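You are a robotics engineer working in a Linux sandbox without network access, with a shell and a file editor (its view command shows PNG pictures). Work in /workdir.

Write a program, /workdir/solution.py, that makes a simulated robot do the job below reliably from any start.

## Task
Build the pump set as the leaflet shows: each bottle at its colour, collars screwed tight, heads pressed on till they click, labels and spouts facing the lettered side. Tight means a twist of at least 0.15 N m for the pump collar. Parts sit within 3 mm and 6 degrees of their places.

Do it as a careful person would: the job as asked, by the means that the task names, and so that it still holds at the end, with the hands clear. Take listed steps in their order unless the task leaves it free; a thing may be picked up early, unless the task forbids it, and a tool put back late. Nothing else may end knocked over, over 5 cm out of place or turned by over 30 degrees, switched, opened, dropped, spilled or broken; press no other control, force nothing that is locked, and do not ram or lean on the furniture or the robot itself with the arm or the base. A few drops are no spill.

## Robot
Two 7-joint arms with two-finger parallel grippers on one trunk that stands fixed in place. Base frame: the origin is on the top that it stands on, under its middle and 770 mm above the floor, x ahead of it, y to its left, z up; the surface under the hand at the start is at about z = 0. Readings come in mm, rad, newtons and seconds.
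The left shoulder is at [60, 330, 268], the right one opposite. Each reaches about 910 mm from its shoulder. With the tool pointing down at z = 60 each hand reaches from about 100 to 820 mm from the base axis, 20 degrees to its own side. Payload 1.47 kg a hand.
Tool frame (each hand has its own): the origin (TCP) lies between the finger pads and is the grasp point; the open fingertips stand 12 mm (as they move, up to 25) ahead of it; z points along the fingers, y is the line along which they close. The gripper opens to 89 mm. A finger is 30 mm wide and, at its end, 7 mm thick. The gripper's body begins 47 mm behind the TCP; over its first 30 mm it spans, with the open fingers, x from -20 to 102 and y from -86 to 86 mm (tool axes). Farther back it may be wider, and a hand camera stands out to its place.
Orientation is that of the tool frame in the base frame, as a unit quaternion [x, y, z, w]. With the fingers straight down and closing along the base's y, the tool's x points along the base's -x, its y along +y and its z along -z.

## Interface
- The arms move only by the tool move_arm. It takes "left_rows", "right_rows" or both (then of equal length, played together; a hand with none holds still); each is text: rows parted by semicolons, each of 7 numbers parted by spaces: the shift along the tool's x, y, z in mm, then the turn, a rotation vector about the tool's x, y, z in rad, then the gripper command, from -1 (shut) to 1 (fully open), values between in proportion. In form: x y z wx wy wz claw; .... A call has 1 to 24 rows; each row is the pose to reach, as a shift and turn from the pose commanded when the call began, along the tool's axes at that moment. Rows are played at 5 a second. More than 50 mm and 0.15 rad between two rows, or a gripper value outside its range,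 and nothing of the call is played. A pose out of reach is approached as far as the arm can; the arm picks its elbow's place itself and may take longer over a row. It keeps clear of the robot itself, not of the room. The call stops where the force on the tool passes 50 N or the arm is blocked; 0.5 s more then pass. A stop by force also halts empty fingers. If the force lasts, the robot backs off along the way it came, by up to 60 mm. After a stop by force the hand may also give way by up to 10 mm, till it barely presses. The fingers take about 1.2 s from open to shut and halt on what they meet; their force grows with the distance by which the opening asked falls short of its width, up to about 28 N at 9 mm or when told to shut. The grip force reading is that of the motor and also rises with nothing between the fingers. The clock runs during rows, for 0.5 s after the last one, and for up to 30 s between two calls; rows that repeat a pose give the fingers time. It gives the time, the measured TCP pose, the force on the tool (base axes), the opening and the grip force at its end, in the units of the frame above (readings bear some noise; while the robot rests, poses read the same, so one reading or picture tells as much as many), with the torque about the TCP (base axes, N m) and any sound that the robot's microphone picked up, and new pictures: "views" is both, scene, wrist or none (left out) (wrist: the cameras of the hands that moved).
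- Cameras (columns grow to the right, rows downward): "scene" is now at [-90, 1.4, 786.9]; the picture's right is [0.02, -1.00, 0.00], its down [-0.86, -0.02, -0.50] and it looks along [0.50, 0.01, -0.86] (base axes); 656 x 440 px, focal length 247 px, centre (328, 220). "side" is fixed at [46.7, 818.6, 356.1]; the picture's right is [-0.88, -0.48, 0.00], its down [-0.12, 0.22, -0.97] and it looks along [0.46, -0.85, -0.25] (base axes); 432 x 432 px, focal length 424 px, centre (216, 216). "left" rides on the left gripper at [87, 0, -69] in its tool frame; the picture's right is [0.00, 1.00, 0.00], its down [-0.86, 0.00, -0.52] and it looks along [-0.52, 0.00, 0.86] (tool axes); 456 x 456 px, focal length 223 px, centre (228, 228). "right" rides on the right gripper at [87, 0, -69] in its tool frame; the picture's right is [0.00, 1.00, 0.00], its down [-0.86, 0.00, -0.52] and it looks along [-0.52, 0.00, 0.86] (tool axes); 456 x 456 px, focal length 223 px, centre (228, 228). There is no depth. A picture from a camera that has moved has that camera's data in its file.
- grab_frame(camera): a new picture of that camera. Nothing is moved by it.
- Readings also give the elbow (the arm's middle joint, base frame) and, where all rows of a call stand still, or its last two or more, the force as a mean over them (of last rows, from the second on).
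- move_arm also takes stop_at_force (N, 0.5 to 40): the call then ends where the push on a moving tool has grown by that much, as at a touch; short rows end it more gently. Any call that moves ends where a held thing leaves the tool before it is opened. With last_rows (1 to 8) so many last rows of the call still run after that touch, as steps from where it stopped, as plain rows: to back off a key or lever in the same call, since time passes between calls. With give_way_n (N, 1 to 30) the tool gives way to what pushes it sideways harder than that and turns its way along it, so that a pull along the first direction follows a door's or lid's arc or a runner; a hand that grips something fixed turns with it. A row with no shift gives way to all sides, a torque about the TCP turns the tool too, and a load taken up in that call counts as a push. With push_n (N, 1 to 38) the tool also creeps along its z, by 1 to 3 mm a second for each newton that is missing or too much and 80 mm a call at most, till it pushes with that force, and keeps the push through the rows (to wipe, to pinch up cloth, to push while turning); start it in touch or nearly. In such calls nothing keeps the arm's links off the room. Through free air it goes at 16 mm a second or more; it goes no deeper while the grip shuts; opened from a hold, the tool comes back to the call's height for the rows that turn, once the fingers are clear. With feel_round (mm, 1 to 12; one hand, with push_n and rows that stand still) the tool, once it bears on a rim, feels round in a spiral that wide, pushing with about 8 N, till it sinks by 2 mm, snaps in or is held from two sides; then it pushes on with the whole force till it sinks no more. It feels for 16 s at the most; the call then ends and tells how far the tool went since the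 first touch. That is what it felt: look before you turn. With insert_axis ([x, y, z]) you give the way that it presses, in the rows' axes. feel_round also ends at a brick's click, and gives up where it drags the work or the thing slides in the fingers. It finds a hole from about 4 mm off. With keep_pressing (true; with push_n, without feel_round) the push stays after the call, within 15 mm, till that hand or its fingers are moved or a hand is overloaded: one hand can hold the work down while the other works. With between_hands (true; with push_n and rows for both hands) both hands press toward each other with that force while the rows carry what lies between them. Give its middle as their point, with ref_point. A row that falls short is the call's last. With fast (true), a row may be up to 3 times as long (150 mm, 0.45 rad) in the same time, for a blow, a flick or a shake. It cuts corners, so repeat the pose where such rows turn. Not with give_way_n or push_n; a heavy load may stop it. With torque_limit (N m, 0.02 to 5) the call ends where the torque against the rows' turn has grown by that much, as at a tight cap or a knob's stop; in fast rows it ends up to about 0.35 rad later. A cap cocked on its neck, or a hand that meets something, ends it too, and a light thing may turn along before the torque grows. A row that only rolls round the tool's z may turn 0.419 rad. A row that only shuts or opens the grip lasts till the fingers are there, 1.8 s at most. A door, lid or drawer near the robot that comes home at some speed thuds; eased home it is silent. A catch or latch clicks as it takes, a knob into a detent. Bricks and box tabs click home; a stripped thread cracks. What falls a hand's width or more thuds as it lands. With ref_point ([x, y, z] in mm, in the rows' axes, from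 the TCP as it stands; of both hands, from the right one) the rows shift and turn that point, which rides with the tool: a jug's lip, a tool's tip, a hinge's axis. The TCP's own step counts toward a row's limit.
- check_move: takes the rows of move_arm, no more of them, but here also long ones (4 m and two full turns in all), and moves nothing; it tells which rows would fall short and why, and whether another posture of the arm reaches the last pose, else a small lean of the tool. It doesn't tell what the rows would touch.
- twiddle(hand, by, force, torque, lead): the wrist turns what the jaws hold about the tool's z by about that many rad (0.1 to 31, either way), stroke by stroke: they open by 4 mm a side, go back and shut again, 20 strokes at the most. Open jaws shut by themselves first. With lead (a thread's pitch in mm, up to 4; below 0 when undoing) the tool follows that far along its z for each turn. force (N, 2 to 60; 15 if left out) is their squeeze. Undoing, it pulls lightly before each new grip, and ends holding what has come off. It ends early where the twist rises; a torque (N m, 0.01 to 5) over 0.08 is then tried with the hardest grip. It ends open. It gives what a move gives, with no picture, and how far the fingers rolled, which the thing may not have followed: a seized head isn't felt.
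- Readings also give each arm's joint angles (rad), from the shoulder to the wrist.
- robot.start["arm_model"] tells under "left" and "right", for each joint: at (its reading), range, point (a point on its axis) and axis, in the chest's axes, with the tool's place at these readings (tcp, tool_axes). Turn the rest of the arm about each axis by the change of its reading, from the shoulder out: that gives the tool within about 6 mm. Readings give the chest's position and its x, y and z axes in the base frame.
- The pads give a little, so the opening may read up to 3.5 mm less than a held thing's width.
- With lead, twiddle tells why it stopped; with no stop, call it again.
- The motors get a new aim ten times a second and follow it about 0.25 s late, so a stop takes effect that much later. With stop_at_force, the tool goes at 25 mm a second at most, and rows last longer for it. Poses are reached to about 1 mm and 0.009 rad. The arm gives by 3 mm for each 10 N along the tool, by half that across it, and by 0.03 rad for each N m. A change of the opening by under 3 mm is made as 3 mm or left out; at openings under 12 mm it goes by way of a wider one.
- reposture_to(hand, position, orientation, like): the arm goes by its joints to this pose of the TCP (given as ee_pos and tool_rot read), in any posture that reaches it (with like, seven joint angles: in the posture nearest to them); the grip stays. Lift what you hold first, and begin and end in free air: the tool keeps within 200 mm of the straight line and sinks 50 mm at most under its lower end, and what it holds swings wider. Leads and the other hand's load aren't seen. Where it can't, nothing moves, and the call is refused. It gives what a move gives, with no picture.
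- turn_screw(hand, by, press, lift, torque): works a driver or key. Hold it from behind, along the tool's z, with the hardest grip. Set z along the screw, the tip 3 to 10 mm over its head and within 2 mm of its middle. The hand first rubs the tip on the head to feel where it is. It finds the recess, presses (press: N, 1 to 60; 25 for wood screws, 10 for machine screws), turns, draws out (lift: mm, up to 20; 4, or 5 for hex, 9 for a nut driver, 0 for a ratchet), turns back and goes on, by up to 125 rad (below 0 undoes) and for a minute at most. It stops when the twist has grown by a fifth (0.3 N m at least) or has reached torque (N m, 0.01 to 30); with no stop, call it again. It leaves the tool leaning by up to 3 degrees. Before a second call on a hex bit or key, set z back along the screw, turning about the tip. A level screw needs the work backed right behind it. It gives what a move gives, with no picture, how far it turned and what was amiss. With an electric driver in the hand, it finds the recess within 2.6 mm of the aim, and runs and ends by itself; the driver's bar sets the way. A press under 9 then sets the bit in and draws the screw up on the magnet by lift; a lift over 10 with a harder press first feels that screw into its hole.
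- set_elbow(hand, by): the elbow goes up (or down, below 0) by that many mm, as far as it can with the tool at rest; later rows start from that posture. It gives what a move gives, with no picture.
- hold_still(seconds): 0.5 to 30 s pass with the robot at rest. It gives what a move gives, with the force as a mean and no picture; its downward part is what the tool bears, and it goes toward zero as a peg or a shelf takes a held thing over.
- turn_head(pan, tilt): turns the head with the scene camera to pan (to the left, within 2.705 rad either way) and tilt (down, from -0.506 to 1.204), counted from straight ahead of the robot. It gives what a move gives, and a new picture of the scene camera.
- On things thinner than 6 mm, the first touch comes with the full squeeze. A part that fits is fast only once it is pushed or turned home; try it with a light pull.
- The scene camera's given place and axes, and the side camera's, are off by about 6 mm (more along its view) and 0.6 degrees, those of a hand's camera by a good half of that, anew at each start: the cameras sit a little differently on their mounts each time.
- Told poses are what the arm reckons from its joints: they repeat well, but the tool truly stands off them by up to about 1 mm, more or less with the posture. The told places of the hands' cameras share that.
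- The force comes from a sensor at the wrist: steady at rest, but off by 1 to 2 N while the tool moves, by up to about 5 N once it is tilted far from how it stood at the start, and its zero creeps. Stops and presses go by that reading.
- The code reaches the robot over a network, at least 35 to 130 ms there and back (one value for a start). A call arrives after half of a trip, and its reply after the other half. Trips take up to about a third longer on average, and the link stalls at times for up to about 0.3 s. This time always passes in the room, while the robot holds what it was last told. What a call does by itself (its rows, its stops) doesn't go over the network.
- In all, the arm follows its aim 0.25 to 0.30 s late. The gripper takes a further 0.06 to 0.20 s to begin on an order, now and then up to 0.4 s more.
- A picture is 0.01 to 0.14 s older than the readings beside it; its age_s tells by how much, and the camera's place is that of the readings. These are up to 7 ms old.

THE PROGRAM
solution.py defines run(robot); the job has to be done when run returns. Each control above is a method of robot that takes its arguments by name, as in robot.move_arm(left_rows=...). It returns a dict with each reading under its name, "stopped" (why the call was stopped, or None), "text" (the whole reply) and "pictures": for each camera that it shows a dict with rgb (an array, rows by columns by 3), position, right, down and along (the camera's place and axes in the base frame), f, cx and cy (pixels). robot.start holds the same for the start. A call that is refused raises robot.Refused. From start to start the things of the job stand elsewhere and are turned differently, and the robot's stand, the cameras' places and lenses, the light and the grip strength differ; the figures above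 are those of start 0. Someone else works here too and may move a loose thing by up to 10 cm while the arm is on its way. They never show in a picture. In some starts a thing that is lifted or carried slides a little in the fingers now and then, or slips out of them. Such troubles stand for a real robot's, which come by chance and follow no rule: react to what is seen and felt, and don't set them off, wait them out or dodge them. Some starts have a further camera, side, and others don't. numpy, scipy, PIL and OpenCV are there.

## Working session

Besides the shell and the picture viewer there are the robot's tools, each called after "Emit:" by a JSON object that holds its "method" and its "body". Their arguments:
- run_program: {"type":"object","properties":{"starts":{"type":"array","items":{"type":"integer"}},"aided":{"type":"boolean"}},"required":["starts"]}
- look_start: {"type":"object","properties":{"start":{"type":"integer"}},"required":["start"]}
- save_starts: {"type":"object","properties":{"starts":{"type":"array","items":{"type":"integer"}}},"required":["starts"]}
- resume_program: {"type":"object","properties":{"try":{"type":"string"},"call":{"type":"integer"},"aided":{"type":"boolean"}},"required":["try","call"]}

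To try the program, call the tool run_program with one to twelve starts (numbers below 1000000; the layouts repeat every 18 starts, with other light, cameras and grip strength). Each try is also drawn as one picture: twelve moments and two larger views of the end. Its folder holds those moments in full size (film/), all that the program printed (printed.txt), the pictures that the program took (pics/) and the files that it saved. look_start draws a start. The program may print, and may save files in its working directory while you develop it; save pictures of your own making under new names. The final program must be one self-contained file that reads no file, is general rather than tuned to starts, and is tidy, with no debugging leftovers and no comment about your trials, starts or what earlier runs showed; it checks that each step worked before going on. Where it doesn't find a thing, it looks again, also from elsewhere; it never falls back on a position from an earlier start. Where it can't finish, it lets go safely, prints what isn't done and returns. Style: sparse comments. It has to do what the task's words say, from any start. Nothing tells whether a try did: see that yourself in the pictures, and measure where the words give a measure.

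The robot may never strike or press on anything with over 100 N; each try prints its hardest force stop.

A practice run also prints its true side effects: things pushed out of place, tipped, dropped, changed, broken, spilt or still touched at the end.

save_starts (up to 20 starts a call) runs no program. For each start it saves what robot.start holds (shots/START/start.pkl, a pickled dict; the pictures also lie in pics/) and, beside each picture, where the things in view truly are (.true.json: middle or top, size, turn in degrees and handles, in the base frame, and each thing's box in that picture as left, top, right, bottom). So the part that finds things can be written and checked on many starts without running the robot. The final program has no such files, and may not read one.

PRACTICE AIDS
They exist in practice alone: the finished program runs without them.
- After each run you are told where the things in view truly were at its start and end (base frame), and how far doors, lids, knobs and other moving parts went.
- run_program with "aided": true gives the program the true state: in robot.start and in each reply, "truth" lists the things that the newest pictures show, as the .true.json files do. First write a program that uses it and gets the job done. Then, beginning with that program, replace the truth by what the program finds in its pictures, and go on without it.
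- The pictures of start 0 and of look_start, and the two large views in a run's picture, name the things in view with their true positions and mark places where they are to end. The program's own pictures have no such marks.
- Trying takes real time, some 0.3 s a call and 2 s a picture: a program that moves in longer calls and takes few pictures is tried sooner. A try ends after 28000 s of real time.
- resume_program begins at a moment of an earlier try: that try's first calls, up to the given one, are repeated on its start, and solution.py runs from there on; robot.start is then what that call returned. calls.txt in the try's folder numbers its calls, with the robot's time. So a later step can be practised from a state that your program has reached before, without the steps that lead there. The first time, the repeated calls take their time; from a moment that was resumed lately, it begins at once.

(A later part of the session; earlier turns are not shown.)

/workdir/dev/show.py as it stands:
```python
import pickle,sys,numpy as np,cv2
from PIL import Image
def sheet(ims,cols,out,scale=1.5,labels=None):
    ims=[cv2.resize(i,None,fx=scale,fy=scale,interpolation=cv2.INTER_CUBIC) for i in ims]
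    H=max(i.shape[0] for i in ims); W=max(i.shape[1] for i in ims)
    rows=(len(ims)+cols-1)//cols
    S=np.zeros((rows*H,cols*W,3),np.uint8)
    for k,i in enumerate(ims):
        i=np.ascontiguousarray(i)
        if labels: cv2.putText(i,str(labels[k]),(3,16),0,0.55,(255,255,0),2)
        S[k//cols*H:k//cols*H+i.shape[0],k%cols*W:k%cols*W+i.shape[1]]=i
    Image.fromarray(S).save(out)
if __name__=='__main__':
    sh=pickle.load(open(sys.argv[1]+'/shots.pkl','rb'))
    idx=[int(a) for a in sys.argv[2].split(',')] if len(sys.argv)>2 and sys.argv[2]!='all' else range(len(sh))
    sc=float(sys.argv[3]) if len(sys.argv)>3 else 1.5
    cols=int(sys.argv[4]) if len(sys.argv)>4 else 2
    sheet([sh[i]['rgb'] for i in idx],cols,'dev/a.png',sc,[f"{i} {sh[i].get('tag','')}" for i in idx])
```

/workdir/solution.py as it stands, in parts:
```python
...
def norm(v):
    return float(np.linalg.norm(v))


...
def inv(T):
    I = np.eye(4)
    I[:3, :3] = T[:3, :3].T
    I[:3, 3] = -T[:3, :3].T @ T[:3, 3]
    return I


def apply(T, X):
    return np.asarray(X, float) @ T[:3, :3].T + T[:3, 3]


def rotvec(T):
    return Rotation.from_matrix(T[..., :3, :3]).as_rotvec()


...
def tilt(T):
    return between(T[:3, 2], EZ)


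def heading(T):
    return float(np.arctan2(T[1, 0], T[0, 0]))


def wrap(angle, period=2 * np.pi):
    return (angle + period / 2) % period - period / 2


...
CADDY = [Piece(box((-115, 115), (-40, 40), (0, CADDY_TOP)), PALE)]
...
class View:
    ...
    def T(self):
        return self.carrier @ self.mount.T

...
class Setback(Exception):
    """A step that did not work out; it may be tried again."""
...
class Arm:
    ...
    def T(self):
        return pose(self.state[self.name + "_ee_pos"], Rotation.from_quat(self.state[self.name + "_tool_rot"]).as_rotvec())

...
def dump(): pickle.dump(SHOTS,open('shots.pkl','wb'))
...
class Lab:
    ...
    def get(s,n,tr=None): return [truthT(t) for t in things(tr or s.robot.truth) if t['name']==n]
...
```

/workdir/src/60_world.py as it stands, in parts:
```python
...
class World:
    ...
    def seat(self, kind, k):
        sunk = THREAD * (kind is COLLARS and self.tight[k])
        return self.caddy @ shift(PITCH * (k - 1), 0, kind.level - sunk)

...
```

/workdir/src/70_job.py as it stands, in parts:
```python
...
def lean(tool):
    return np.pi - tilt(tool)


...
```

```bash
cd /workdir; cat src/30_fit.py src/40_find.py
```

```text
# ---------------------------------------------------------------- fitting shapes to pictures

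class Mount:
    """Where a camera sits on what carries it, and the gains that undo its colour cast."""

    def __init__(self, told):
        self.told, self.T = told, told.copy()
        self.gains = np.ones(3, np.float32)


class View:
    def __init__(self, picture, mount, carrier, width=None):
        self.rgb = picture["rgb"].astype(np.float32)
        red, _, blue = cv2.split(self.rgb)
        self.layers = np.dstack([self.rgb, 255 * (red - blue) / (red + blue + 30)])
        self.f, self.centre = picture["f"], np.array([picture["cx"], picture["cy"]]) - 0.5
        self.size = np.array(self.rgb.shape[1::-1])
        self.mount, self.carrier, self.width = mount, carrier, width
        self.hidden = np.zeros(self.rgb.shape[:2], np.uint8)
        if width is not None:
            self.cover(finger_pads(width) + finger_backs(width) + PALM, carrier, 3)

    @property
    def T(self):
        return self.carrier @ self.mount.T

    @property
    def eye(self):
        return self.T[:3, 3]

    def pixels(self, X):
        c = apply(inv(self.T), X)
        return self.centre + self.f * c[..., :2] / np.maximum(c[..., 2:], 1.0)

    def rays(self, uv):
        n = (np.asarray(uv, float) - self.centre) / self.f
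        return np.concatenate([n, np.ones_like(n[..., :1])], -1) @ self.T[:3, :3].T

    def on_level(self, uv, z):
        rays = self.rays(uv)
        return self.eye + rays * (z - self.eye[2]) / np.minimum(rays[..., 2:], -0.05)

    def scale(self, X):
        """Pixels to the mm at X."""
        return self.f / max(apply(inv(self.T), X)[2], 1.0)

    def inside(self, uv, edge=2):
        return ((uv >= edge) & (uv <= self.size - 1 - edge)).all(-1)

    def sample(self, image, uv, smooth=cv2.INTER_LINEAR):
        grid = np.asarray(uv, np.float32).reshape(-1, 1, 2)
        parts = [cv2.remap(image, grid[i:i + 30000], None, smooth, borderMode=cv2.BORDER_REPLICATE)
                 for i in range(0, len(grid), 30000)]
        return np.concatenate(parts).reshape(uv.shape[:-1] + image.shape[2:])

    def clear(self, uv):
        return self.inside(uv) & (self.sample(self.hidden, uv, cv2.INTER_NEAREST) == 0)

    def silhouette(self, pieces, T, grow=0):
        mask = np.zeros_like(self.hidden)
        for piece in pieces:
            X = apply(T, piece.points)
            if apply(inv(self.T), X)[:, 2].max() > 5:
                hull = cv2.convexHull(np.clip(self.pixels(X), -2e4, 2e4).astype(np.float32))
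                cv2.fillConvexPoly(mask, np.round(hull * 16).astype(np.int32), 1, shift=4)
        return cv2.dilate(mask, disc(grow)) if grow else mask

    def cover(self, pieces, T, grow):
        self.hidden |= self.silhouette(pieces, T, grow)


def disc(r):
    return cv2.getStructuringElement(cv2.MORPH_ELLIPSE, (2 * r + 1, 2 * r + 1))


class Body:
    """A shape at a pose, which a fit may change by about slack (shift and turn, base axes)."""

    def __init__(self, pieces, T, slack=(20, 20, 20, 0.5, 0.5, 0.5), pivot=(0, 0, 0), held=False, screens=()):
        self.pieces, self.T, self.guess = pieces, T.copy(), T.copy()
        self.slack, self.pivot = np.maximum(np.array(slack, float), 1e-5), np.array(pivot, float)
        self.held, self.screens = held, screens
        self.support, self.count = 0.0, 0

    def seen_from(self, view):
        return view.carrier @ self.T if self.held else self.T


def in_sight(screens, eye, X):
    """Which points are not hidden from the eye."""
    seen = np.ones(len(X), bool)
    centre = X.mean(0)
    spread = np.linalg.norm(X - centre, axis=1).max()
    for pieces, T in screens:
        back = inv(T)
        start, ray = apply(back, eye), back[:3, :3] @ (centre - eye)
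        for piece in pieces:
            along = np.clip(np.dot(piece.middle - start, ray) / np.dot(ray, ray), 0, 1)
            if piece.facing is None and norm(start + along * ray - piece.middle) < piece.radius + spread + 1:
                seen &= piece.entry(start, (X - eye) @ T[:3, :3], 1.0) > 0.985
    return seen


def outline(body, view, spacing=2.5):
    """The visible edge points of a body, with their outward normals in the picture and their tones."""
    T = body.seen_from(view)
    eye = apply(inv(T), view.eye)
    solids = [p for p in body.pieces if p.facing is None]
    found = [(np.zeros((0, 3)), np.zeros((0, 2)), np.zeros((0, 4)))]
    for piece in body.pieces:
        if piece.facing is not None and np.dot(unit(eye - piece.middle), piece.facing) < 0.2:
            continue
        X = apply(T, piece.points)
        if apply(inv(view.T), X)[:, 2].min() < 15:
            continue
        uv = view.pixels(X)
        order = cv2.convexHull(uv.astype(np.float32), returnPoints=False)[:, 0]
        step = uv[np.roll(order, -1)] - uv[order]
        length = np.linalg.norm(step, axis=1)
        ends = np.cumsum(length)
        along = np.arange(spacing / 2, ends[-1], spacing)
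        if len(along) < 3:
            continue
        i = np.searchsorted(ends, along)
        part = (1 - (ends[i] - along) / length[i])[:, None]
        P = piece.points[order[i]] * (1 - part) + piece.points[np.roll(order, -1)[i]] * part
        normal = unit(step[i])[:, ::-1] * (1, -1)
        at = view.pixels(apply(T, P))
        keep = view.inside(at) if body.held else view.clear(at)
        if not keep.any():
            continue
        P, normal, at = P[keep], normal[keep], at[keep]
        keep = np.ones(len(P), bool)
        beside = view.rays(at + 1.5 * normal) @ T[:3, :3]
        for other in solids:
            if other is piece:
                continue
            if piece.facing is None:
                keep &= np.isinf(other.entry(eye, beside))
            else:
                keep &= other.entry(eye, P - eye) > 1 - 1.5 / norm(eye)
        tone = np.zeros(4) if piece.tone is None else piece.tone
        found.append((P[keep], normal[keep], np.tile(tone, (keep.sum(), 1))))
    P, normal, tone = (np.concatenate(column) for column in zip(*found))
    keep = in_sight(body.screens, apply(body.T, eye), apply(body.T, P)) if len(P) else slice(0)
    return P[keep], normal[keep], tone[keep]


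def find_edges(view, at, normal, tone, span):
    """For each outline point: how far along its normal the picture's edge lies, and how strong that is."""
    wide = max(3, int(1.2 * span))
    s = np.arange(-2 * span - wide - 1, 2 * span + wide + 1.1) / 2
    line = at[:, None] + s[None, :, None] * normal[:, None]
    side = normal[:, None, ::-1] * (1, -1)
    profile = sum(view.sample(view.layers, line + k * side, cv2.INTER_CUBIC) for k in (-1, 0, 1)) / 3
    n = len(s) - 2 * wide
    slope = sum(profile[:, wide + k:][:, :n] - profile[:, wide - k:][:, :n] for k in range(1, wide + 1)) / wide
    s = s[wide:-wide]
    strength = np.where(tone.any(1)[:, None], (slope * tone[:, None]).sum(2), np.linalg.norm(slope, axis=2) / 1.5)
    peak = (strength[:, 1:-1] >= strength[:, :-2]) & (strength[:, 1:-1] > strength[:, 2:])
    merit = np.where(peak, np.minimum(strength[:, 1:-1], 40 * span) * np.exp(-0.5 * (s[1:-1] / span) ** 2), 0)
    k, row = merit.argmax(1) + 1, np.arange(len(at))
    a, b, c = strength[row, k - 1], strength[row, k], strength[row, k + 1]
    offset = s[k] + 0.25 * np.clip((c - a) / np.maximum(2 * b - a - c, 1e-6), -1, 1)
    return offset, np.where(merit.max(1) > 0, b, 0)


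def refine(bodies, views, spans=(3, 2, 1, 0), mount=None):
    """Moves the bodies, and the camera's mount if given, till the outlines lie on the pictures' edges.

    spans tells, round by round, within how many mm the edges are sought.
    """
    n = 6 * len(bodies)
    for within in spans:
        pairs = []
        for (b, body), view in itertools.product(enumerate(bodies), views):
            P, normal, tone = outline(body, view)
            if len(P):
                X = apply(body.seen_from(view), P)
                at, span = view.pixels(X), np.clip(round(2 * within * view.scale(X.mean(0))) / 2, 1.5, 14)
                offset, strength = find_edges(view, at, normal, tone, span)
                pairs.append((b, view, P, normal, at + normal * offset[:, None], np.clip((strength - 6) / 20, 0, 1), span))
        for _ in range(4):
            H, g = np.zeros((n + 6, n + 6)), np.zeros(n + 6)
            hits = np.zeros((len(bodies), 2))
            for b, view, P, normal, edge, weight, span in pairs:
                body = bodies[b]
                T = body.seen_from(view)
                X = apply(T, P)
                c = apply(inv(view.T), X)
                miss = ((view.pixels(X) - edge) * normal).sum(1)
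                pull = view.f / c[:, 2:] * np.column_stack([normal, -(normal * c[:, :2]).sum(1) / c[:, 2]])
                own = pull @ (body.T @ inv(T) @ view.T)[:3, :3].T
                J = np.zeros((len(P), n + 6))
                J[:, 6 * b:6 * b + 6] = np.hstack([own, np.cross((P - body.pivot) @ body.T[:3, :3].T, own)])
                J[:, n:] = -np.hstack([pull, np.cross(c, pull)])
                w = weight / (1 + (miss / (0.5 * span - 0.3)) ** 2) ** 2
                H += J.T @ (J * w[:, None])
                g += J.T @ (w * miss)
                hits[b] += ((weight > 0.2) & (np.abs(miss) < 0.9)).sum(), len(P)
            slack = np.concatenate([body.slack for body in bodies] + [(2, 2, 3, 0.006, 0.006, 0.006) if mount else [1e-7] * 6])
            drift = [np.append(apply(body.T, body.pivot) - apply(body.guess, body.pivot), rotvec(body.T @ inv(body.guess)))
                     for body in bodies]
            moved = inv(mount.told) @ mount.T if mount else np.eye(4)
            drift = np.concatenate(drift + [moved[:3, 3], rotvec(moved)])
            step = -np.linalg.solve(H + np.diag(slack ** -2), g + drift / slack ** 2)
            for b, body in enumerate(bodies):
                centre = apply(body.T, body.pivot)
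                body.T = pose(centre + step[6 * b:6 * b + 3], step[6 * b + 3:6 * b + 6]) @ pose(-centre) @ body.T
                body.support, body.count = hits[b, 0] / max(hits[b, 1], 1), int(hits[b, 1])
            if mount:
                mount.T = mount.T @ pose(step[n:n + 3], step[n + 3:])
    return bodies[0]


# ---------------------------------------------------------------- finding things

def ramp(x, zero, one):
    return np.clip((x - zero) / (one - zero), 0, 1)


def balance(views):
    """Sets a camera's gains so that the table has the colour of wood."""
    spots = np.array([(x, y, 0) for x in range(120, 520, 10) for y in range(-480, 500, 10)], float)
    seen = []
    for view in views:
        uv = view.pixels(spots)
        seen.append(view.sample(view.rgb, uv)[view.clear(uv) & (np.linalg.norm(spots - view.eye, axis=1) < 520)])
    seen = np.vstack(seen) + 8
    views[0].mount.gains = np.float32((1.27, 1, 0.68) / np.median(seen / seen[:, 1:2], axis=0))


@functools.lru_cache(24)
def tints(view):
    """Layers from 0 to 1 that tell how much each pixel looks like each material."""
    rgb = cv2.GaussianBlur(view.rgb * view.mount.gains, (0, 0), 0.7)
    rgb *= 150 / np.median(rgb.mean(2)[view.hidden == 0])
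    r, g, b = cv2.split(np.log(rgb + 12))
    light = (r + g + b) / 3 - np.log(162)
    layers = {"teal": ramp(g - r, 0.08, 0.25), "purple": ramp(b - g, 0.1, 0.3) * ramp(r - g, 0, 0.1),
              "orange": ramp(r - g, 0.4, 0.55) * ramp(b - g, 0.1, -0.1), "dark": ramp(light, -0.1, -1.1),
              "hole": ramp(rgb.max(2), 70, 30), "board": ramp(r - g, 0.34, 0.08) * ramp(g - b, 0.02, 0.12)}
    plain = (1 - layers["teal"]) * (1 - layers["purple"])
    grey = plain * ramp(r - b, 0.5, 0.1)
    black = plain * ramp(rgb[..., 0] - 0.6 * rgb[..., 2], 80, 35)
    return dict(layers, grey=grey, white=grey * ramp(light, -0.3, 0.2), black=black)


@functools.lru_cache(24)
def steepness(view):
    """A weight for each pixel: high where it looks straight down."""
    uv = np.dstack(np.meshgrid(*map(np.arange, view.size)))
    return (ramp(-unit(view.rays(uv))[..., 2], 0.35, 1) ** 1.5 * (view.hidden == 0)).astype(np.float32)


def sweep(views, probes, turns, low, high, cell, screens=()):
    """Scores the shape, turned each way, at each place of a level grid. Returns the scores and the places.

    A probe is a material, a weight and the shape's points that should (or, below 0, should not) show it.
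    """
    size = np.round((np.array(high) - low) / cell).astype(int) + 1
    edge = int(max(np.linalg.norm(points, axis=1).max() for _, _, points in probes) / cell + 60 / cell) + 1
    whole = tuple(int(n) for n in size[::-1] + 2 * edge)
    corners = np.float32([(0, 0), (0, 1), (1, 0), (1, 1)]) * 50

    def warp(image, H):
        return cv2.warpPerspective(image, H, whole, flags=cv2.INTER_LINEAR | cv2.WARP_INVERSE_MAP)

    @functools.lru_cache(None)
    def sights(z):
        found = []
        for view in views:
            X = np.column_stack([low + (corners[:, ::-1] - edge) * cell, np.full(4, z)])
            c = apply(inv(view.T), X)
            c = np.column_stack([view.f * c[:, :2] + c[:, 2:] * view.centre, c[:, 2]])
            H = np.column_stack([(c[2] - c[0]) / 50, (c[1] - c[0]) / 50, c[0]])
            weight = steepness(view) * np.float32((400 / max(view.eye[2] - z, 100)) ** 1.5)
            tall = [(Piece(np.maximum(apply(T, piece.points), (-1e4, -1e4, z)), facing=EZ)) for pieces, T in screens
                    for piece in pieces if apply(T, piece.points)[:, 2].max() > z + 10]
            weight = weight * (1 - view.silhouette(tall, np.eye(4)))
            found.append((H, warp(weight, H)))
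        return found

    @functools.lru_cache(None)
    def level(tint, z, unseen):
        total = sum(weight * warp(tints(view)[tint], H) for view, (H, weight) in zip(views, sights(z)))
        return (total + 0.1 * unseen) / (sum(weight for _, weight in sights(z)) + 0.1)

    scores = np.zeros((len(turns), *size), np.float32)
    for score, T in zip(scores, turns):
        for tint, weight, points in probes:
            cells = np.round(apply(T, points) / (cell, cell, 4)).astype(int) + (edge, edge, 0)
            score += weight / len(points) * sum(
                level(tint, 4 * max(k, 0), 0.6 * (weight < 0))[i:i + size[0], j:j + size[1]] for i, j, k in cells)
    return scores, low + cell * np.dstack(np.meshgrid(*map(np.arange, size), indexing="ij"))


def peaks(scores, places, turns, count, apart):
    """The best poses, each some way from the others."""
    best, found = scores.max(0), []
    for _ in range(count):
        i, j = np.unravel_index(best.argmax(), best.shape)
        found.append((float(best[i, j]), shift(*places[i, j]) @ turns[scores[:, i, j].argmax()]))
        best = np.where(np.linalg.norm(places - places[i, j], axis=2) < apart, -9, best)
    return found


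def border(x, y, z, step):
    xs, ys = (np.linspace(*span, int(abs(span[1] - span[0]) / step) + 2) for span in (x, y))
    return np.vstack([pad(xs, y, z), pad(x, ys[1:-1], z)])


FLOOR = np.array([20, -620]), np.array([760, 640])
CADDY_PROBES = [("white", 1, np.vstack([pad(np.linspace(-108, 108, 11), [33], 40), pad((-107, -37, 37, 107), (-32, -10, 10), 40)])),
                ("white", -0.7, border((-128, 128), (-53, 53), 40, 30))]
CADDY_PROBES += [(colour, 0.4, pad(PITCH * (k - 1) + np.array([-12, 0, 12]), (-35, -31), 40)) for k, colour in enumerate(COLOURS)]
RACK_PROBES = [("board", 1, border((-96, 96), (-116, 30), 8, 25)),
               ("board", -1, np.vstack([pad((-116, 116), np.linspace(-136, 30, 8), 4), pad(np.linspace(-93, 93, 9), [-136], 4)])),
               ("board", 0.5, pad((-90, -31, 31, 90), (72, 90, 108), SHELF_TOP)),
               ("white", 0.5, pad((-PUMP_PITCH, 0, PUMP_PITCH), [SHELF_Y], 120))]
LEAFLET_PROBES = [("grey", 1, np.vstack([pad(np.linspace(-195, 195, 12), [-97 + 0.46 * z], z) for z in (16, 48, 100)])),
                  ("grey", -1, np.vstack([pad(np.linspace(-195, 195, 12), [-115], 0), pad((-235, 235), (-95, -70, -45), 0)]))]


def spot(views, probes, yaws, cell):
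    """The best score and pose of a large thing that stands on the table."""
    turns = [spin(yaw) for yaw in yaws]
    return peaks(*sweep(views, probes, turns, *FLOOR, cell), turns, 1, 0)[0]


def calibrate(near, far, caddy):
    """Finds how a hand's camera sits on it, from the caddy seen from several sides."""
    body = Body(CADDY, caddy, (20, 20, 0.7, 0.001, 0.001, 0.1))
    refine([body], near, (10, 8, 6, 4, 2), near[0].mount)
    return refine([body], near + far, (3, 2, 0, 0), near[0].mount)


def best_views(views, centre, size, count=5):
    """The nearest views that show all of a thing from above."""
    corners = centre + box(*[(-size, size)] * 3)
    fit = [view for view in views if view.clear(view.pixels(centre)) and view.inside(view.pixels(corners)).all()
           and unit(view.eye - centre)[2] > 0.5]
    return sorted(fit, key=lambda view: norm(view.eye - centre))[:count]


def overlap(kind, T, views):
    """How well the shape covers the pixels of its material, and no others near it."""
    shares = []
    for view in views:
        seen, tint = view.hidden == 0, tints(view)[kind.tint]
        inner = view.silhouette(kind.pieces, T) * seen
        outer = cv2.dilate(inner, np.ones((1 + 2 * int(0.2 * kind.length * view.scale(T[:3, 3])),) * 2, np.uint8)) * seen
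        shares.append((tint * inner).sum() / (inner.sum() + (tint * (outer - inner)).sum() + 1))
    return float(np.mean(shares))


def identify(kind, views, near, screens):
    """Fits the part near a place in each way that it may lie there. Returns the fits, the best first."""
    def ranked(poses, spans):
        fits = [refine([Body(kind.pieces, T, (6, 6, 4, 0.25, 0.25, 0.3), kind.middle, screens=screens)], views, spans)
                for T in poses]
        for fit in fits:
            fit.merit = fit.support + overlap(kind, fit.T, views)
        return sorted(fits, key=lambda fit: -fit.merit)

    def reversed_poses(poses):
        return [T @ shift(z=2 * kind.waist) @ spin(np.pi, EY) for T in poses if abs(T[2, 2]) < 0.6]

    poses, within = [], 24 if kind.length > 100 else 14
    for rest in kind.rests:
        turns = kind.turns(36, (0, BOARD_TOP), [rest])
        scores, places = sweep(views, kind.probes, turns, near[:2] - within, near[:2] + within, 2, screens)
        scores, places = scores.reshape(len(turns), -1), places.reshape(-1, 2)
        guesses = [(scores[k].max(), shift(*places[scores[k].argmax()]) @ turns[k]) for k in np.argsort(-scores.max(1))[:48]]
        guesses = [T for _, T in sorted(guesses, key=lambda guess: -guess[0] - overlap(kind, guess[1], views))]
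        poses += guesses[:2] + [T for T in guesses[2:] if kind.apart(T, guesses[0]) > 2][:1]
    poses = [fit.T for fit in ranked(poses, (6, 4, 4, 3, 0))[:4]]
    fits, random = ranked(poses + reversed_poses(poses[:2]), (5, 3, 2, 2, 1, 0)), np.random.default_rng(0)
    for _ in range(3):
        if 0.25 < fits[0].support < 0.65:
            T = fits[0].T
            centre = apply(T, kind.middle)
            moves = kind.length * (random.normal(0, 0.04, (5, 3)) + np.outer((-0.28, -0.14, 0, 0.14, 0.28), T[:3, 2]))
            poses = [pose(centre + move * (1, 1, 0), random.normal(0, 0.15) * EZ) @ pose(-centre) @ T for move in moves]
            poses += reversed_poses([T])
            fits = sorted(fits + ranked(poses, (8, 6, 4, 3, 2, 1, 0)), key=lambda fit: -fit.merit)
    return fits


def face_label(colour, T, views, screens):
    """Turns a bottle's pose till its -y is the labelled face. Also tells how clear the case is."""
    spots = box(np.linspace(-15, 15, 7), [-23], np.linspace(47, 83, 9))
    sides, shares = [T @ spin(a) for a in angles(4)], []
    for side in sides:
        total, weights = 0.05, 0.1
        for view in views:
            X = apply(side, spots)
            seen = view.clear(view.pixels(X)) & in_sight(screens, view.eye, X)
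            weight = seen * ramp(np.dot(unit(X.mean(0) - view.eye), side[:3, 1]), 0.25, 0.55)
            total += (weight * (1 - view.sample(tints(view)[colour], view.pixels(X)))).mean()
            weights += weight.mean()
        shares.append(total / weights)
    return sides[np.argmax(shares)], float(np.diff(sorted(shares))[-1])
```

```bash
cd /workdir; ls dev runs; cat dev/fake.py dev/xlib.py dev/lib.py dev/t5.py
```

```text
dev:
a.png
a0.png
a1.png
b.png
base.py
c.png
c1.txt
c2.txt
c3.txt
c4.txt
cache_0.pkl
cache_1.pkl
cache_10.pkl
cache_11.pkl
cache_12.pkl
cache_13.pkl
cache_14.pkl
cache_15.pkl
cache_16.pkl
cache_17.pkl
cache_2.pkl
cache_3.pkl
cache_4.pkl
cache_5.pkl
cache_6.pkl
cache_7.pkl
cache_8.pkl
cache_9.pkl
cal1.py
cal2.py
cal3.py
col1.py
col2.py
d1.py
d2.py
d3.py
d4.py
d5.py
d6.py
d7.py
e1.py
e2.py
e3.py
e4.py
e5.py
e6.py
e7.py
e8.py
e9.py
fake.py
fing.py
kin1.py
lib.py
list.py
list2.py
m0.png
m1.png
m2.png
m2.py
mont.py
o1.txt
o2.txt
rect.py
sh1.py
sh2.py
sh3.py
sh4.py
sh5.py
shfit.py
show.py
src_v1
t1.py
t2.py
t3.py
t4.py
t5.py
v1.py
v2.py
v3.py
v4.py
v5.py
v6.py
v7.py
v8.py
v9.py
w1.py
world_0.pkl
world_1.pkl
world_10.pkl
world_11.pkl
world_12.pkl
world_13.pkl
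world_14.pkl
world_15.pkl
world_16.pkl
world_17.pkl
world_2.pkl
world_3.pkl
world_4.pkl
world_5.pkl
world_6.pkl
world_7.pkl
world_8.pkl
world_9.pkl
xl.py
xlib.py

runs:
002_start1
003_start1
004_start1
005_start1
006_start1
007_start1
008_start1
009_start1
010_start1
011_start1
012_start1
013_start1
014_start0
014_start13
014_start9
015_start18
015_start20
015_start21
015_start22
015_start25
015_start31
016_start19
016_start23
016_start24
016_start26
016_start27
016_start28
016_start29
016_start30
016_start32
016_start33
016_start34
016_start35
from lib import *
from xl import ARM_MODEL
KINDS={k.name:k for k in BOTTLES+[PUMPS,COLLARS,HEADS]}
class Fake:
    class Refused(Exception): pass
    def __init__(s):
        s.start={'arm_model':ARM_MODEL,'chest position':[0,0,268]}; s.ch={n:Chain(ARM_MODEL[n],np.array([0,0,268.])) for n in('left','right')}; s.q={}; s.w={'left':OPEN,'right':OPEN}; s.want=0; s.calls=0
        for n in s.ch: s.q[n]=s.ch[n].at.copy(); s.start.update(s.rep(n))
    def rep(s,n):
        T=s.ch[n].forward(s.q[n][None])[2][0]; s.calls+=1
        return {n+'_ee_pos':T[:3,3],n+'_tool_rot':Rotation.from_matrix(T[:3,:3]).as_quat(),n+'_joint angles':s.q[n],n+'_grip_width':s.w[n],'stopped':None,'text':'heard: snap'}
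    def reposture_to(s,hand,like,**k): s.q[hand]=np.array(like); return s.rep(hand)
    def twiddle(s,hand,**k): s.w[hand]=49; return dict(s.rep(hand),stopped='torque')
    def move_arm(s,left_rows=None,right_rows=None,**k):
        n='left' if left_rows else 'right'; rows=np.array([r.split() for r in (left_rows or right_rows).split(';')],float); T0=s.ch[n].forward(s.q[n][None])[2][0]
        for r in rows:
            q,miss=s.ch[n].solve(s.q[n][None],(T0@pose(r[:3],r[3:6]))[None],8); s.q[n]=q[0]
        if miss[0]>1: print('    short',n,miss,q.round(1),[sys._getframe(i).f_code.co_name for i in (4,5,6)])
        s.w[n]=s.want if rows[-1,6]==-1 else (rows[-1,6]+1)*44.5
        return dict(s.rep(n),stopped='torque' if 'torque_limit' in k else None)
def setup(k):
    r=Fake(); j=Job(r); d=pickle.load(open('world_%d.pkl'%k,'rb')); w=j.world
    w.caddy,w.rack,w.leaflet,w.fence=d['caddy'],d['rack'],d['leaflet'],d['fence']; w.loose=[Part(KINDS[n],T,[],True) for n,T in d['parts']]
    for a in j.arms: r.q[a.name]=a.rest; a.state.update(r.rep(a.name))
    j.stale=False; j.examine=lambda p:None; j.check_load=lambda a,v:None; j.aim=lambda kind,k,v:w.seat(kind,k); j.check_seat=lambda *a:None
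    w.track=lambda *a:None; w.track_caddy=lambda *a:None; Arm.look=lambda s:None
    w.on_seat=lambda kind,k,*a:Body([],w.seat(kind,k)); j.check_labels=j.front_view
    def survey(): j.stale=False
    j.survey=survey
    return r,j
if __name__=='__main__':
  for k in map(int,sys.argv[1].split(',')):
    r,j=setup(k); out=[]; t0=time.time()
    pick,ways_in,go,ho=j.pick,j.ways_in,j.go,j.hand_over
    def p(part,way,grasp):
        r.want=grasp.width; out.append('%s%s%s%.1f'%(part.kind.name[0] if part.kind is not PUMPS else 'd',way.arm.name[0].upper(),{TAKE:'',GIVE:'g',CLEAR:'x'}[grasp.use],way.cost)); pick(part,way,grasp)
    def g(way):
        if sys._getframe(1).f_code.co_name in('insert','hand_over'): out[-1]+='>%.1f'%way.cost
        go(way)
    def h(giver,kk):
        r.want=24.8 if giver.load.kind is HEADS else r.want; return ho(giver,kk)
    j.pick,j.go,j.hand_over=p,g,h
    for name,step,*args in j.steps():
        for _ in range(3):
          try:
            if step==j.tighten: r.want=34
            step(*args); break
          except Setback as e: out.append('FAIL(%s)'%(e))
        else: break
    print(k,'%.0fs'%(time.time()-t0),r.calls,' '.join(out),flush=True)

import pickle
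SHOTS=[]
class Spy:
    """wraps the robot: logs calls and keeps pictures"""
    def __init__(s,r,verbose=False): s.r=r; s.start=r.start; s.Refused=r.Refused; s.verbose=verbose; s.truth=None; s.tag=''; s.state={k:v for k,v in r.start.items() if k not in('pictures','truth','text')}
    def __getattr__(s,n):
        def f(**kw):
            try: o=getattr(s.r,n)(**kw)
            except s.r.Refused as e:
                print('  REFUSED',n,e); raise
            s.state.update({k:v for k,v in o.items() if k not in('pictures','truth','text')})
            if o.get('stopped') : print('  [%.1f] %s stopped: %s'%(s.state['t'],n,o['stopped'][:150]))
            extra=[l for l in o['text'].split('\n') if not l.startswith(('t:','left_','right_','chest','head pan','left joints','right joints','stopped'))]
            if extra and n!='grab_frame': print('  [%.1f] %s: %s'%(s.state['t'],n,' | '.join(extra)[:300]))
            if o.get('pictures'):
                s.truth=o.get('truth')
                for c,p in o['pictures'].items():
                    SHOTS.append(dict(p,cam=c,tag=s.tag,truth=o.get('truth'),state=dict(s.state)))
            return o
        return f
def dump(): pickle.dump(SHOTS,open('shots.pkl','wb'))
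def down(p,yaw,t=0): return frame(p,-EZ,[np.cos(yaw),np.sin(yaw),0])@spin(t,EY)
def truthT(t):
    off={'pump caddy':(0,0,20),'pump collar':(0,0,10),'pump head':(0,-13.5,11.2),'dip tube pump':(0,0,-31),'pump parts rack':(0,0,56),'leaflet':(0,0,133)}.get(t['name'],(0,0,56))
    return pose(t['centre'],(0,0,np.radians(t['yaw'])))@pose(-np.array(off,float))
def things(tr): return tr['things'] if isinstance(tr,dict) else tr
def fmt(T): return '%s yaw %.1f tilt %.1f'%(T[:3,3].round(1),np.degrees(heading(T)),np.degrees(tilt(T)))

ARM_MODEL={'left': {'at': [1.05889, -0.36826, -0.37507, 2.0197, -0.13334, 1.46765, -2.4206], 'range': [[-3.05433, 3.05433], [-2.02458, 2.05949], [-3.05433, 3.05433], [-0.05236, 3.15905], [-3.05433, 3.05433], [-1.65806, 3.10669], [-3.05433, 3.05433]], 'point': [[60.0, 330.0, 0.0], [60.0, 330.0, 0.0], [8.3, 422.0, 273.4], [47.4, 391.7, 291.0], [316.1, 169.4, 332.1], [316.1, 169.4, 332.1], [373.3, 119.3, 235.1]], 'axis': [[0.0, 0.0, -1.0], [0.8718, 0.4899, 0.0], [0.1764, -0.3139, -0.9329], [0.6438, 0.7538, -0.1319], [-0.7474, 0.6563, 0.103], [0.6599, 0.7514, 0.0004], [-0.0003, -0.0003, 1.0]], 'slides': [False, False, False, False, False, False, False], 'tcp': [373.3, 119.3, 85.3], 'tool_axes': [[-1.0, -0.0003, -0.0003], [-0.0003, 1.0, 0.0003], [0.0003, 0.0003, -1.0]]}, 'right': {'at': [1.36799, -0.62291, -0.80512, 2.17643, -0.43895, 1.44025, -2.41327], 'range': [[-3.05433, 3.05433], [-2.02458, 2.05949], [-3.05433, 3.05433], [-0.05236, 3.15905], [-3.05433, 3.05433], [-1.65806, 3.10669], [-3.05433, 3.05433]], 'point': [[60.0, -330.0, 0.0], [60.0, -330.0, 0.0], [25.6, -497.4, 238.0], [68.6, -476.1, 259.2], [350.9, -268.8, 284.3], [350.9, -268.8, 284.3], [407.8, -218.3, 187.3]], 'axis': [[0.0, 0.0, 1.0], [-0.9795, 0.2015, 0.0], [-0.1175, -0.5714, 0.8122], [-0.5608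, 0.7132, 0.4206], [0.7407, 0.6592, -0.1301], [-0.6649, 0.7469, -0.0008], [0.0007, -0.0005, -1.0]], 'slides': [False, False, False, False, False, False, False], 'tcp': [407.9, -218.4, 37.5], 'tool_axes': [[-1.0, 0.0009, -0.0007], [0.0009, 1.0, -0.0005], [0.0007, -0.0005, -1.0]]}}

class Lab:
    def __init__(s,robot):
        s.robot=robot; s.st=st=dict(robot.start); st.setdefault('arm_model',ARM_MODEL); st.setdefault('chest position',[0,0,268])
        s.L,s.R=Arm(robot,'left',st),Arm(robot,'right',st); s.L.other,s.R.other=s.R,s.L
        s.tr={}; s.solids=[(MAST,np.eye(4)),(LEAFLET,pose((700,153,0),(0,0,np.radians(-97)))),([Piece(box((100,600),(-900,-480),(0,400)))],np.eye(4))]
    def get(s,n,tr=None): return [truthT(t) for t in things(tr or s.robot.truth) if t['name']==n]
    def goto(s,arm,paths,w,roll=(0,0),extra=()):
        c,q=arm.postures(paths,s.solids,w,roll=roll); k=c.argmin(); assert np.isfinite(c[k]),'no posture'
        arm.travel(q[k],s.solids+list(extra))
        return paths[k]
    def home(s,arm): s.goto(arm,[[down((300,340*arm.side,330),a)]*2 for a in angles(12)],OPEN)
    def show(s,arm,tag): print(' ',tag,fmt(arm.T@spin(np.pi,EY)),'F',arm.force,'M',s.st[arm.name+'_moment'],'w',arm.width,'t',s.st['t'])
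    def tshow(s,*names):
        for t in things(s.robot.truth):
            if any(n in t['name'] for n in names): print('   truth',t['name'],t['centre'],t['yaw'],t['tilt'])

def run(robot):
    robot=Spy(robot)
    try: main(robot)
    finally: dump()
import glob,pickle,sys,json,time
for _f in sorted(glob.glob('/workdir/src/*.py')): exec(compile(open(_f).read(),_f,'exec'))
sys.path.insert(0,'/workdir/dev')
from show import sheet
def camT(p):
    return frame(p['position'],p['along'],p['right'])
def draw(view,bodies,scale=3,crop=None,span=1.5):
    im=cv2.resize(view.rgb.astype('u1'),None,fx=scale,fy=scale,interpolation=cv2.INTER_CUBIC)
    allp=[]
    for body in bodies:
        P,n,t=outline(body,view)
        if not len(P): continue
        at=view.pixels(apply(body.seen_from(view),P)); o,s=find_edges(view,at,n,t,span); allp.append(at)
        for a,oo,ss in zip(at,o,s):
            cv2.circle(im,tuple(np.round(((a+.5)*scale-.5)*16).astype(int)),14,(0,255,0) if ss>10 and abs(oo)<.9 else (255,0,255),-1,cv2.LINE_AA,4)
    if crop is not None:
        c=np.vstack(allp).mean(0) if allp else view.centre
        M=np.float32([[1,0,crop*scale/2-c[0]*scale],[0,1,crop*scale/2-c[1]*scale]]).round()
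        im=cv2.warpAffine(im,M,(int(crop*scale),)*2)
    return im
def load(run): return pickle.load(open(glob.glob('/workdir/runs/%s*/shots.pkl'%run)[0],'rb'))
def mkview(s,mount):
    st=s['state']; n=s['cam']
    carrier=frame(s['position'],s['along'],s['right'])@inv(CAMERA); carrier[:3,3]=st[n+'_ee_pos']
    return View(s,mount,carrier,st[n+'_grip_width'])
def truthT(t):
    off={'pump caddy':(0,0,20),'pump collar':(0,0,10),'pump head':(0,-13.5,11.2),'dip tube pump':(0,0,-31),'pump parts rack':(0,0,56),'leaflet':(0,0,133),'bottle board':(0,0,4)}.get(t['name'],(0,0,56))
    return pose(t['centre'],(0,0,np.radians(t['yaw'])))@pose(-np.array(off,float))
def tget(s,n): return [truthT(t) for t in s['truth'] if t['name']==n]
def fmt(T): return '%s yaw %.1f tilt %.1f'%(T[:3,3].round(1),np.degrees(heading(T)),np.degrees(tilt(T)))
np.set_printoptions(suppress=True,linewidth=160)
RUNS=sorted(glob.glob('/workdir/runs/01[56]_start*'),key=lambda r:int(r.split('start')[1]))
def loadrun(r): return pickle.load(open(r+'/shots.pkl','rb')),pickle.load(open(r+'/known.pkl','rb'))
from fake import *
for k in (4,11,12,9,15):
    r,j=setup(k); w=j.world; part=[p for p in w.loose if p.kind is HEADS and 1<tilt(p.T)<2][0]; kind=HEADS
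    print(k,fmt(part.T),'low',apply(part.T,kind.points)[:,2].min().round(1),'up in part',part.T[2,:3].round(2), 'rack local',apply(inv(w.rack),part.centre).round())
    res=[]
    for g in kind.grasps:
        T=part.T@g.T
        if g.gives and between(T[:3,2],-EZ)<.85:
            X=hand_skin(g.opening)
            res.append((nearest([(TABLE,np.eye(4))],apply(T,X),9).min(),nearest(w.solids(part),apply(T,X),9).min(),nearest([(kind.pieces,inv(g.T))],X,9).min(),np.degrees(between(T[:3,2],-EZ)),np.degrees(between(g.T[:3,2],-EZ))))
    res=np.array(res); print(res[np.argsort(-res[:,:3].min(1))[:4]].round(1))
```

```bash
cd /workdir; cat > dev/wrap.py <<'EOF'


# ================= development wrapper (not part of the final program)
import pickle, sys, time, traceback
SHOTS = []
LOG = open('log.txt', 'w')
def log(*a): print(*a, file=LOG, flush=True)
def fmt(T): return '%s yaw %.1f tilt %.1f' % (T[:3, 3].round(1), np.degrees(heading(T)), np.degrees(tilt(T)))
def stack(n=2): return '<'.join(f.name for f in traceback.extract_stack()[::-1] if f.name not in ('stack', 'f', 'call', 'play', 'wrapped', '__init__', '<listcomp>', '<lambda>'))[:70]
class Spy:
    def __init__(s, r):
        s.r = r; s.start = r.start; s.Refused = r.Refused; s.truth = []; s.n = 0
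        s.state = {k: v for k, v in r.start.items() if k not in ('pictures', 'truth', 'text')}
    def __getattr__(s, n):
        def f(**kw):
            s.n += 1
            try: o = getattr(s.r, n)(**kw)
            except s.r.Refused as e:
                log('   REFUSED', n, stack(), str(e)[:300], {k: np.round(v, 2).tolist() if isinstance(v, list) else v for k, v in kw.items() if 'rows' not in k}); s.n -= 1; raise
            s.state.update({k: v for k, v in o.items() if k not in ('pictures', 'truth', 'text')})
            h = kw.get('hand') or kw.get('camera') or ('left' if 'left_rows' in kw else 'right')
            extra = [l for l in o['text'].split('\n') if not l.startswith(('t:', 'left_', 'right_', 'chest', 'head pan', 'left joints', 'right joints'))]
            if n == 'grab_frame':
                log('  #%d shot %d %s %s' % (s.n, len(SHOTS), h, stack()))
            elif h in ('left', 'right'):
                log('  #%d [%.1f] %s %s %s p%s w%.1f F%s %s %s' % (s.n, s.state['t'], h[0], n[:4], stack()[:34], np.round(s.state[h + '_ee_pos'], 1).tolist(), s.state[h + '_grip_width'],
                    np.round(s.state[h + '_wrist_force']).astype(int).tolist(), {k: v for k, v in kw.items() if isinstance(v, (int, float))} or '', ' | '.join(extra)[:300]))
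            if o.get('pictures'):
                s.truth = o.get('truth') or []
                for c, p in o['pictures'].items():
                    SHOTS.append(dict(p, cam=c, truth=o.get('truth'), state=dict(s.state), tag=stack(), call=s.n))
            return o
        return f
NAMES = {'pump': 'dip tube pump', 'collar': 'pump collar', 'head': 'pump head'}
def versus(robot, kind, T):
    things = robot.truth['things'] if isinstance(robot.truth, dict) else robot.truth
    name = 'pump caddy' if kind is None else NAMES.get(kind.name, kind.name)
    X = apply(T, CADDY[0].points if kind is None else kind.points)
    lo, hi = (CADDY[0].points if kind is None else kind.points).min(0), (CADDY[0].points if kind is None else kind.points).max(0)
    c = apply(T, (lo + hi) / 2)
    same = [t for t in things if name in t['name'] or (kind in BOTTLES and kind.tint in t['name'] and 'bottle' in t['name'])]
    if not same: return fmt(T) + ' (no truth)'
    t = min(same, key=lambda t: norm(c - t['centre']))
    return '%s err %s yaw %.1f/%.1f tilt %.1f/%.1f' % (c.round(1), (c - t['centre']).round(1), np.degrees(heading(T)), t['yaw'], np.degrees(tilt(T)), t['tilt'])
def hook(cls, name, after=None, before=None):
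    plain = getattr(cls, name)
    def wrapped(*a, **k):
        if before: before(*a, **k)
        out = plain(*a, **k)
        if after: after(out, *a, **k)
        return out
    setattr(cls, name, wrapped)
JOBS = []
def snapshot(job):
    w = job.world
    return dict(caddy=w.caddy, rack=w.rack, leaflet=w.leaflet, fence=w.fence, parts=[(p.kind.name, p.T, p.sure) for p in w.loose],
                stacks=[[k.name for k in s] for s in w.stacks], tight=list(w.tight), calibrated=[a.name for a in job.calibrated],
                arms={a.name: dict(mount=a.mount.T, gains=a.mount.gains, opening=a.opening,
                                   load=a.load and (a.load.kind.name, a.load.T, a.load.kind.grasps.index(a.load.grasp), a.load.origin)) for a in job.arms})
SNAPS = {}
plain_run = run
def run(robot):
    robot = Spy(robot)
    np.set_printoptions(suppress=True, linewidth=200)
    def setback(self, *a): Exception.__init__(self, *a); log('!!', type(self).__name__, a, stack()); print('[%d] %s' % (robot.state['t'], a[0]))
    Setback.__init__ = setback
    hook(Job, '__init__', lambda o, j, r: JOBS.append(j))
    def step(j, step, *a):
        log('== call %d t %.0f cpu %.0f' % (robot.n, robot.state['t'], time.process_time()), step.__name__, [getattr(x, 'name', x) for x in a]); SNAPS[robot.n] = snapshot(j)
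    hook(Job, 'persist', before=step)
    hook(Job, 'survey', lambda o, j: log('survey: caddy', fmt(j.world.caddy), 'rack', fmt(j.world.rack), ''.join('\n     %s %s %s' % (p.kind.name, fmt(p.T), p.sure) for p in j.world.loose)))
    hook(Job, 'examine', lambda o, j, p: log(' examined', p.kind.name, fmt(p.T)))
    hook(Job, 'plan', lambda o, j, p, k: log(' plan', p.kind.name, o[0] and (o[0].arm.name, round(o[0].cost, 1), o[1].use, 'lean %.0f' % np.degrees(lean(p.T @ o[1].T)), o[0].posture.round(2))))
    hook(World, 'track', lambda o, w, p, *a: log(' track', p.kind.name, versus(robot, p.kind, p.T)))
    hook(World, 'track_caddy', lambda o, w, *a: log(' caddy', versus(robot, None, w.caddy)))
    hook(World, 'on_seat', lambda o, w, kind, k, *a, **kw: log(' on_seat', kind.name, k, 'sup %.2f n %d' % (o.support, o.count), 'off', (inv(w.seat(kind, k)) @ o.T)[:3, 3].round(1), versus(robot, kind, o.T)))
    hook(Job, 'check_load', lambda o, j, arm, v: log(' load', arm.load.kind.name, 'slid', (arm.load.grasp.T @ arm.load.T)[:3, 3].round(1), np.degrees(rotvec(arm.load.grasp.T @ arm.load.T)).round(1), versus(robot, arm.load.kind, arm.T @ arm.load.T)))
    plain_refine = globals()['refine']
    def refine(bodies, views, *a, **k):
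        out = plain_refine(bodies, views, *a, **k)
        if sys._getframe(1).f_code.co_name in ('fit', 'track', 'track_caddy'): log('    (sup %.2f n %d)' % (out.support, out.count))
        return out
    globals()['refine'] = refine
    try: plain_run(robot)
    finally:
        log('end t %.0f cpu %.0f' % (robot.state['t'], time.process_time()))
        pickle.dump(SHOTS, open('shots.pkl', 'wb')); pickle.dump(SNAPS, open('snaps.pkl', 'wb'))
EOF
cat > mk.sh <<'EOF'
#!/bin/sh
cd /workdir
if [ "$1" = dev ]; then cat src/*.py dev/wrap.py > solution.py; else cat src/*.py > solution.py; fi
python3 -c "import ast;ast.parse(open('solution.py').read())" && wc -l solution.py
EOF
chmod +x mk.sh; ./mk.sh dev; python3 - <<'EOF'
import pickle
s=pickle.load(open('/workdir/runs/016_start19/shots.pkl','rb'))
print([t['name'] for t in s[0]['truth']])
EOF
df -h /workdir | tail -1
```

```text
1773 solution.py
['pump caddy', 'teal pump bottle', 'dip tube pump', 'purple pump bottle', 'dip tube pump', 'orange pump bottle', 'dip tube pump', 'pump collar', 'pump head', 'pump collar', 'pump head', 'pump collar', 'pump head', 'pump parts rack', 'hair roller', 'hair roller']
/dev/vda        252G  2.2G   79G   3% /
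```

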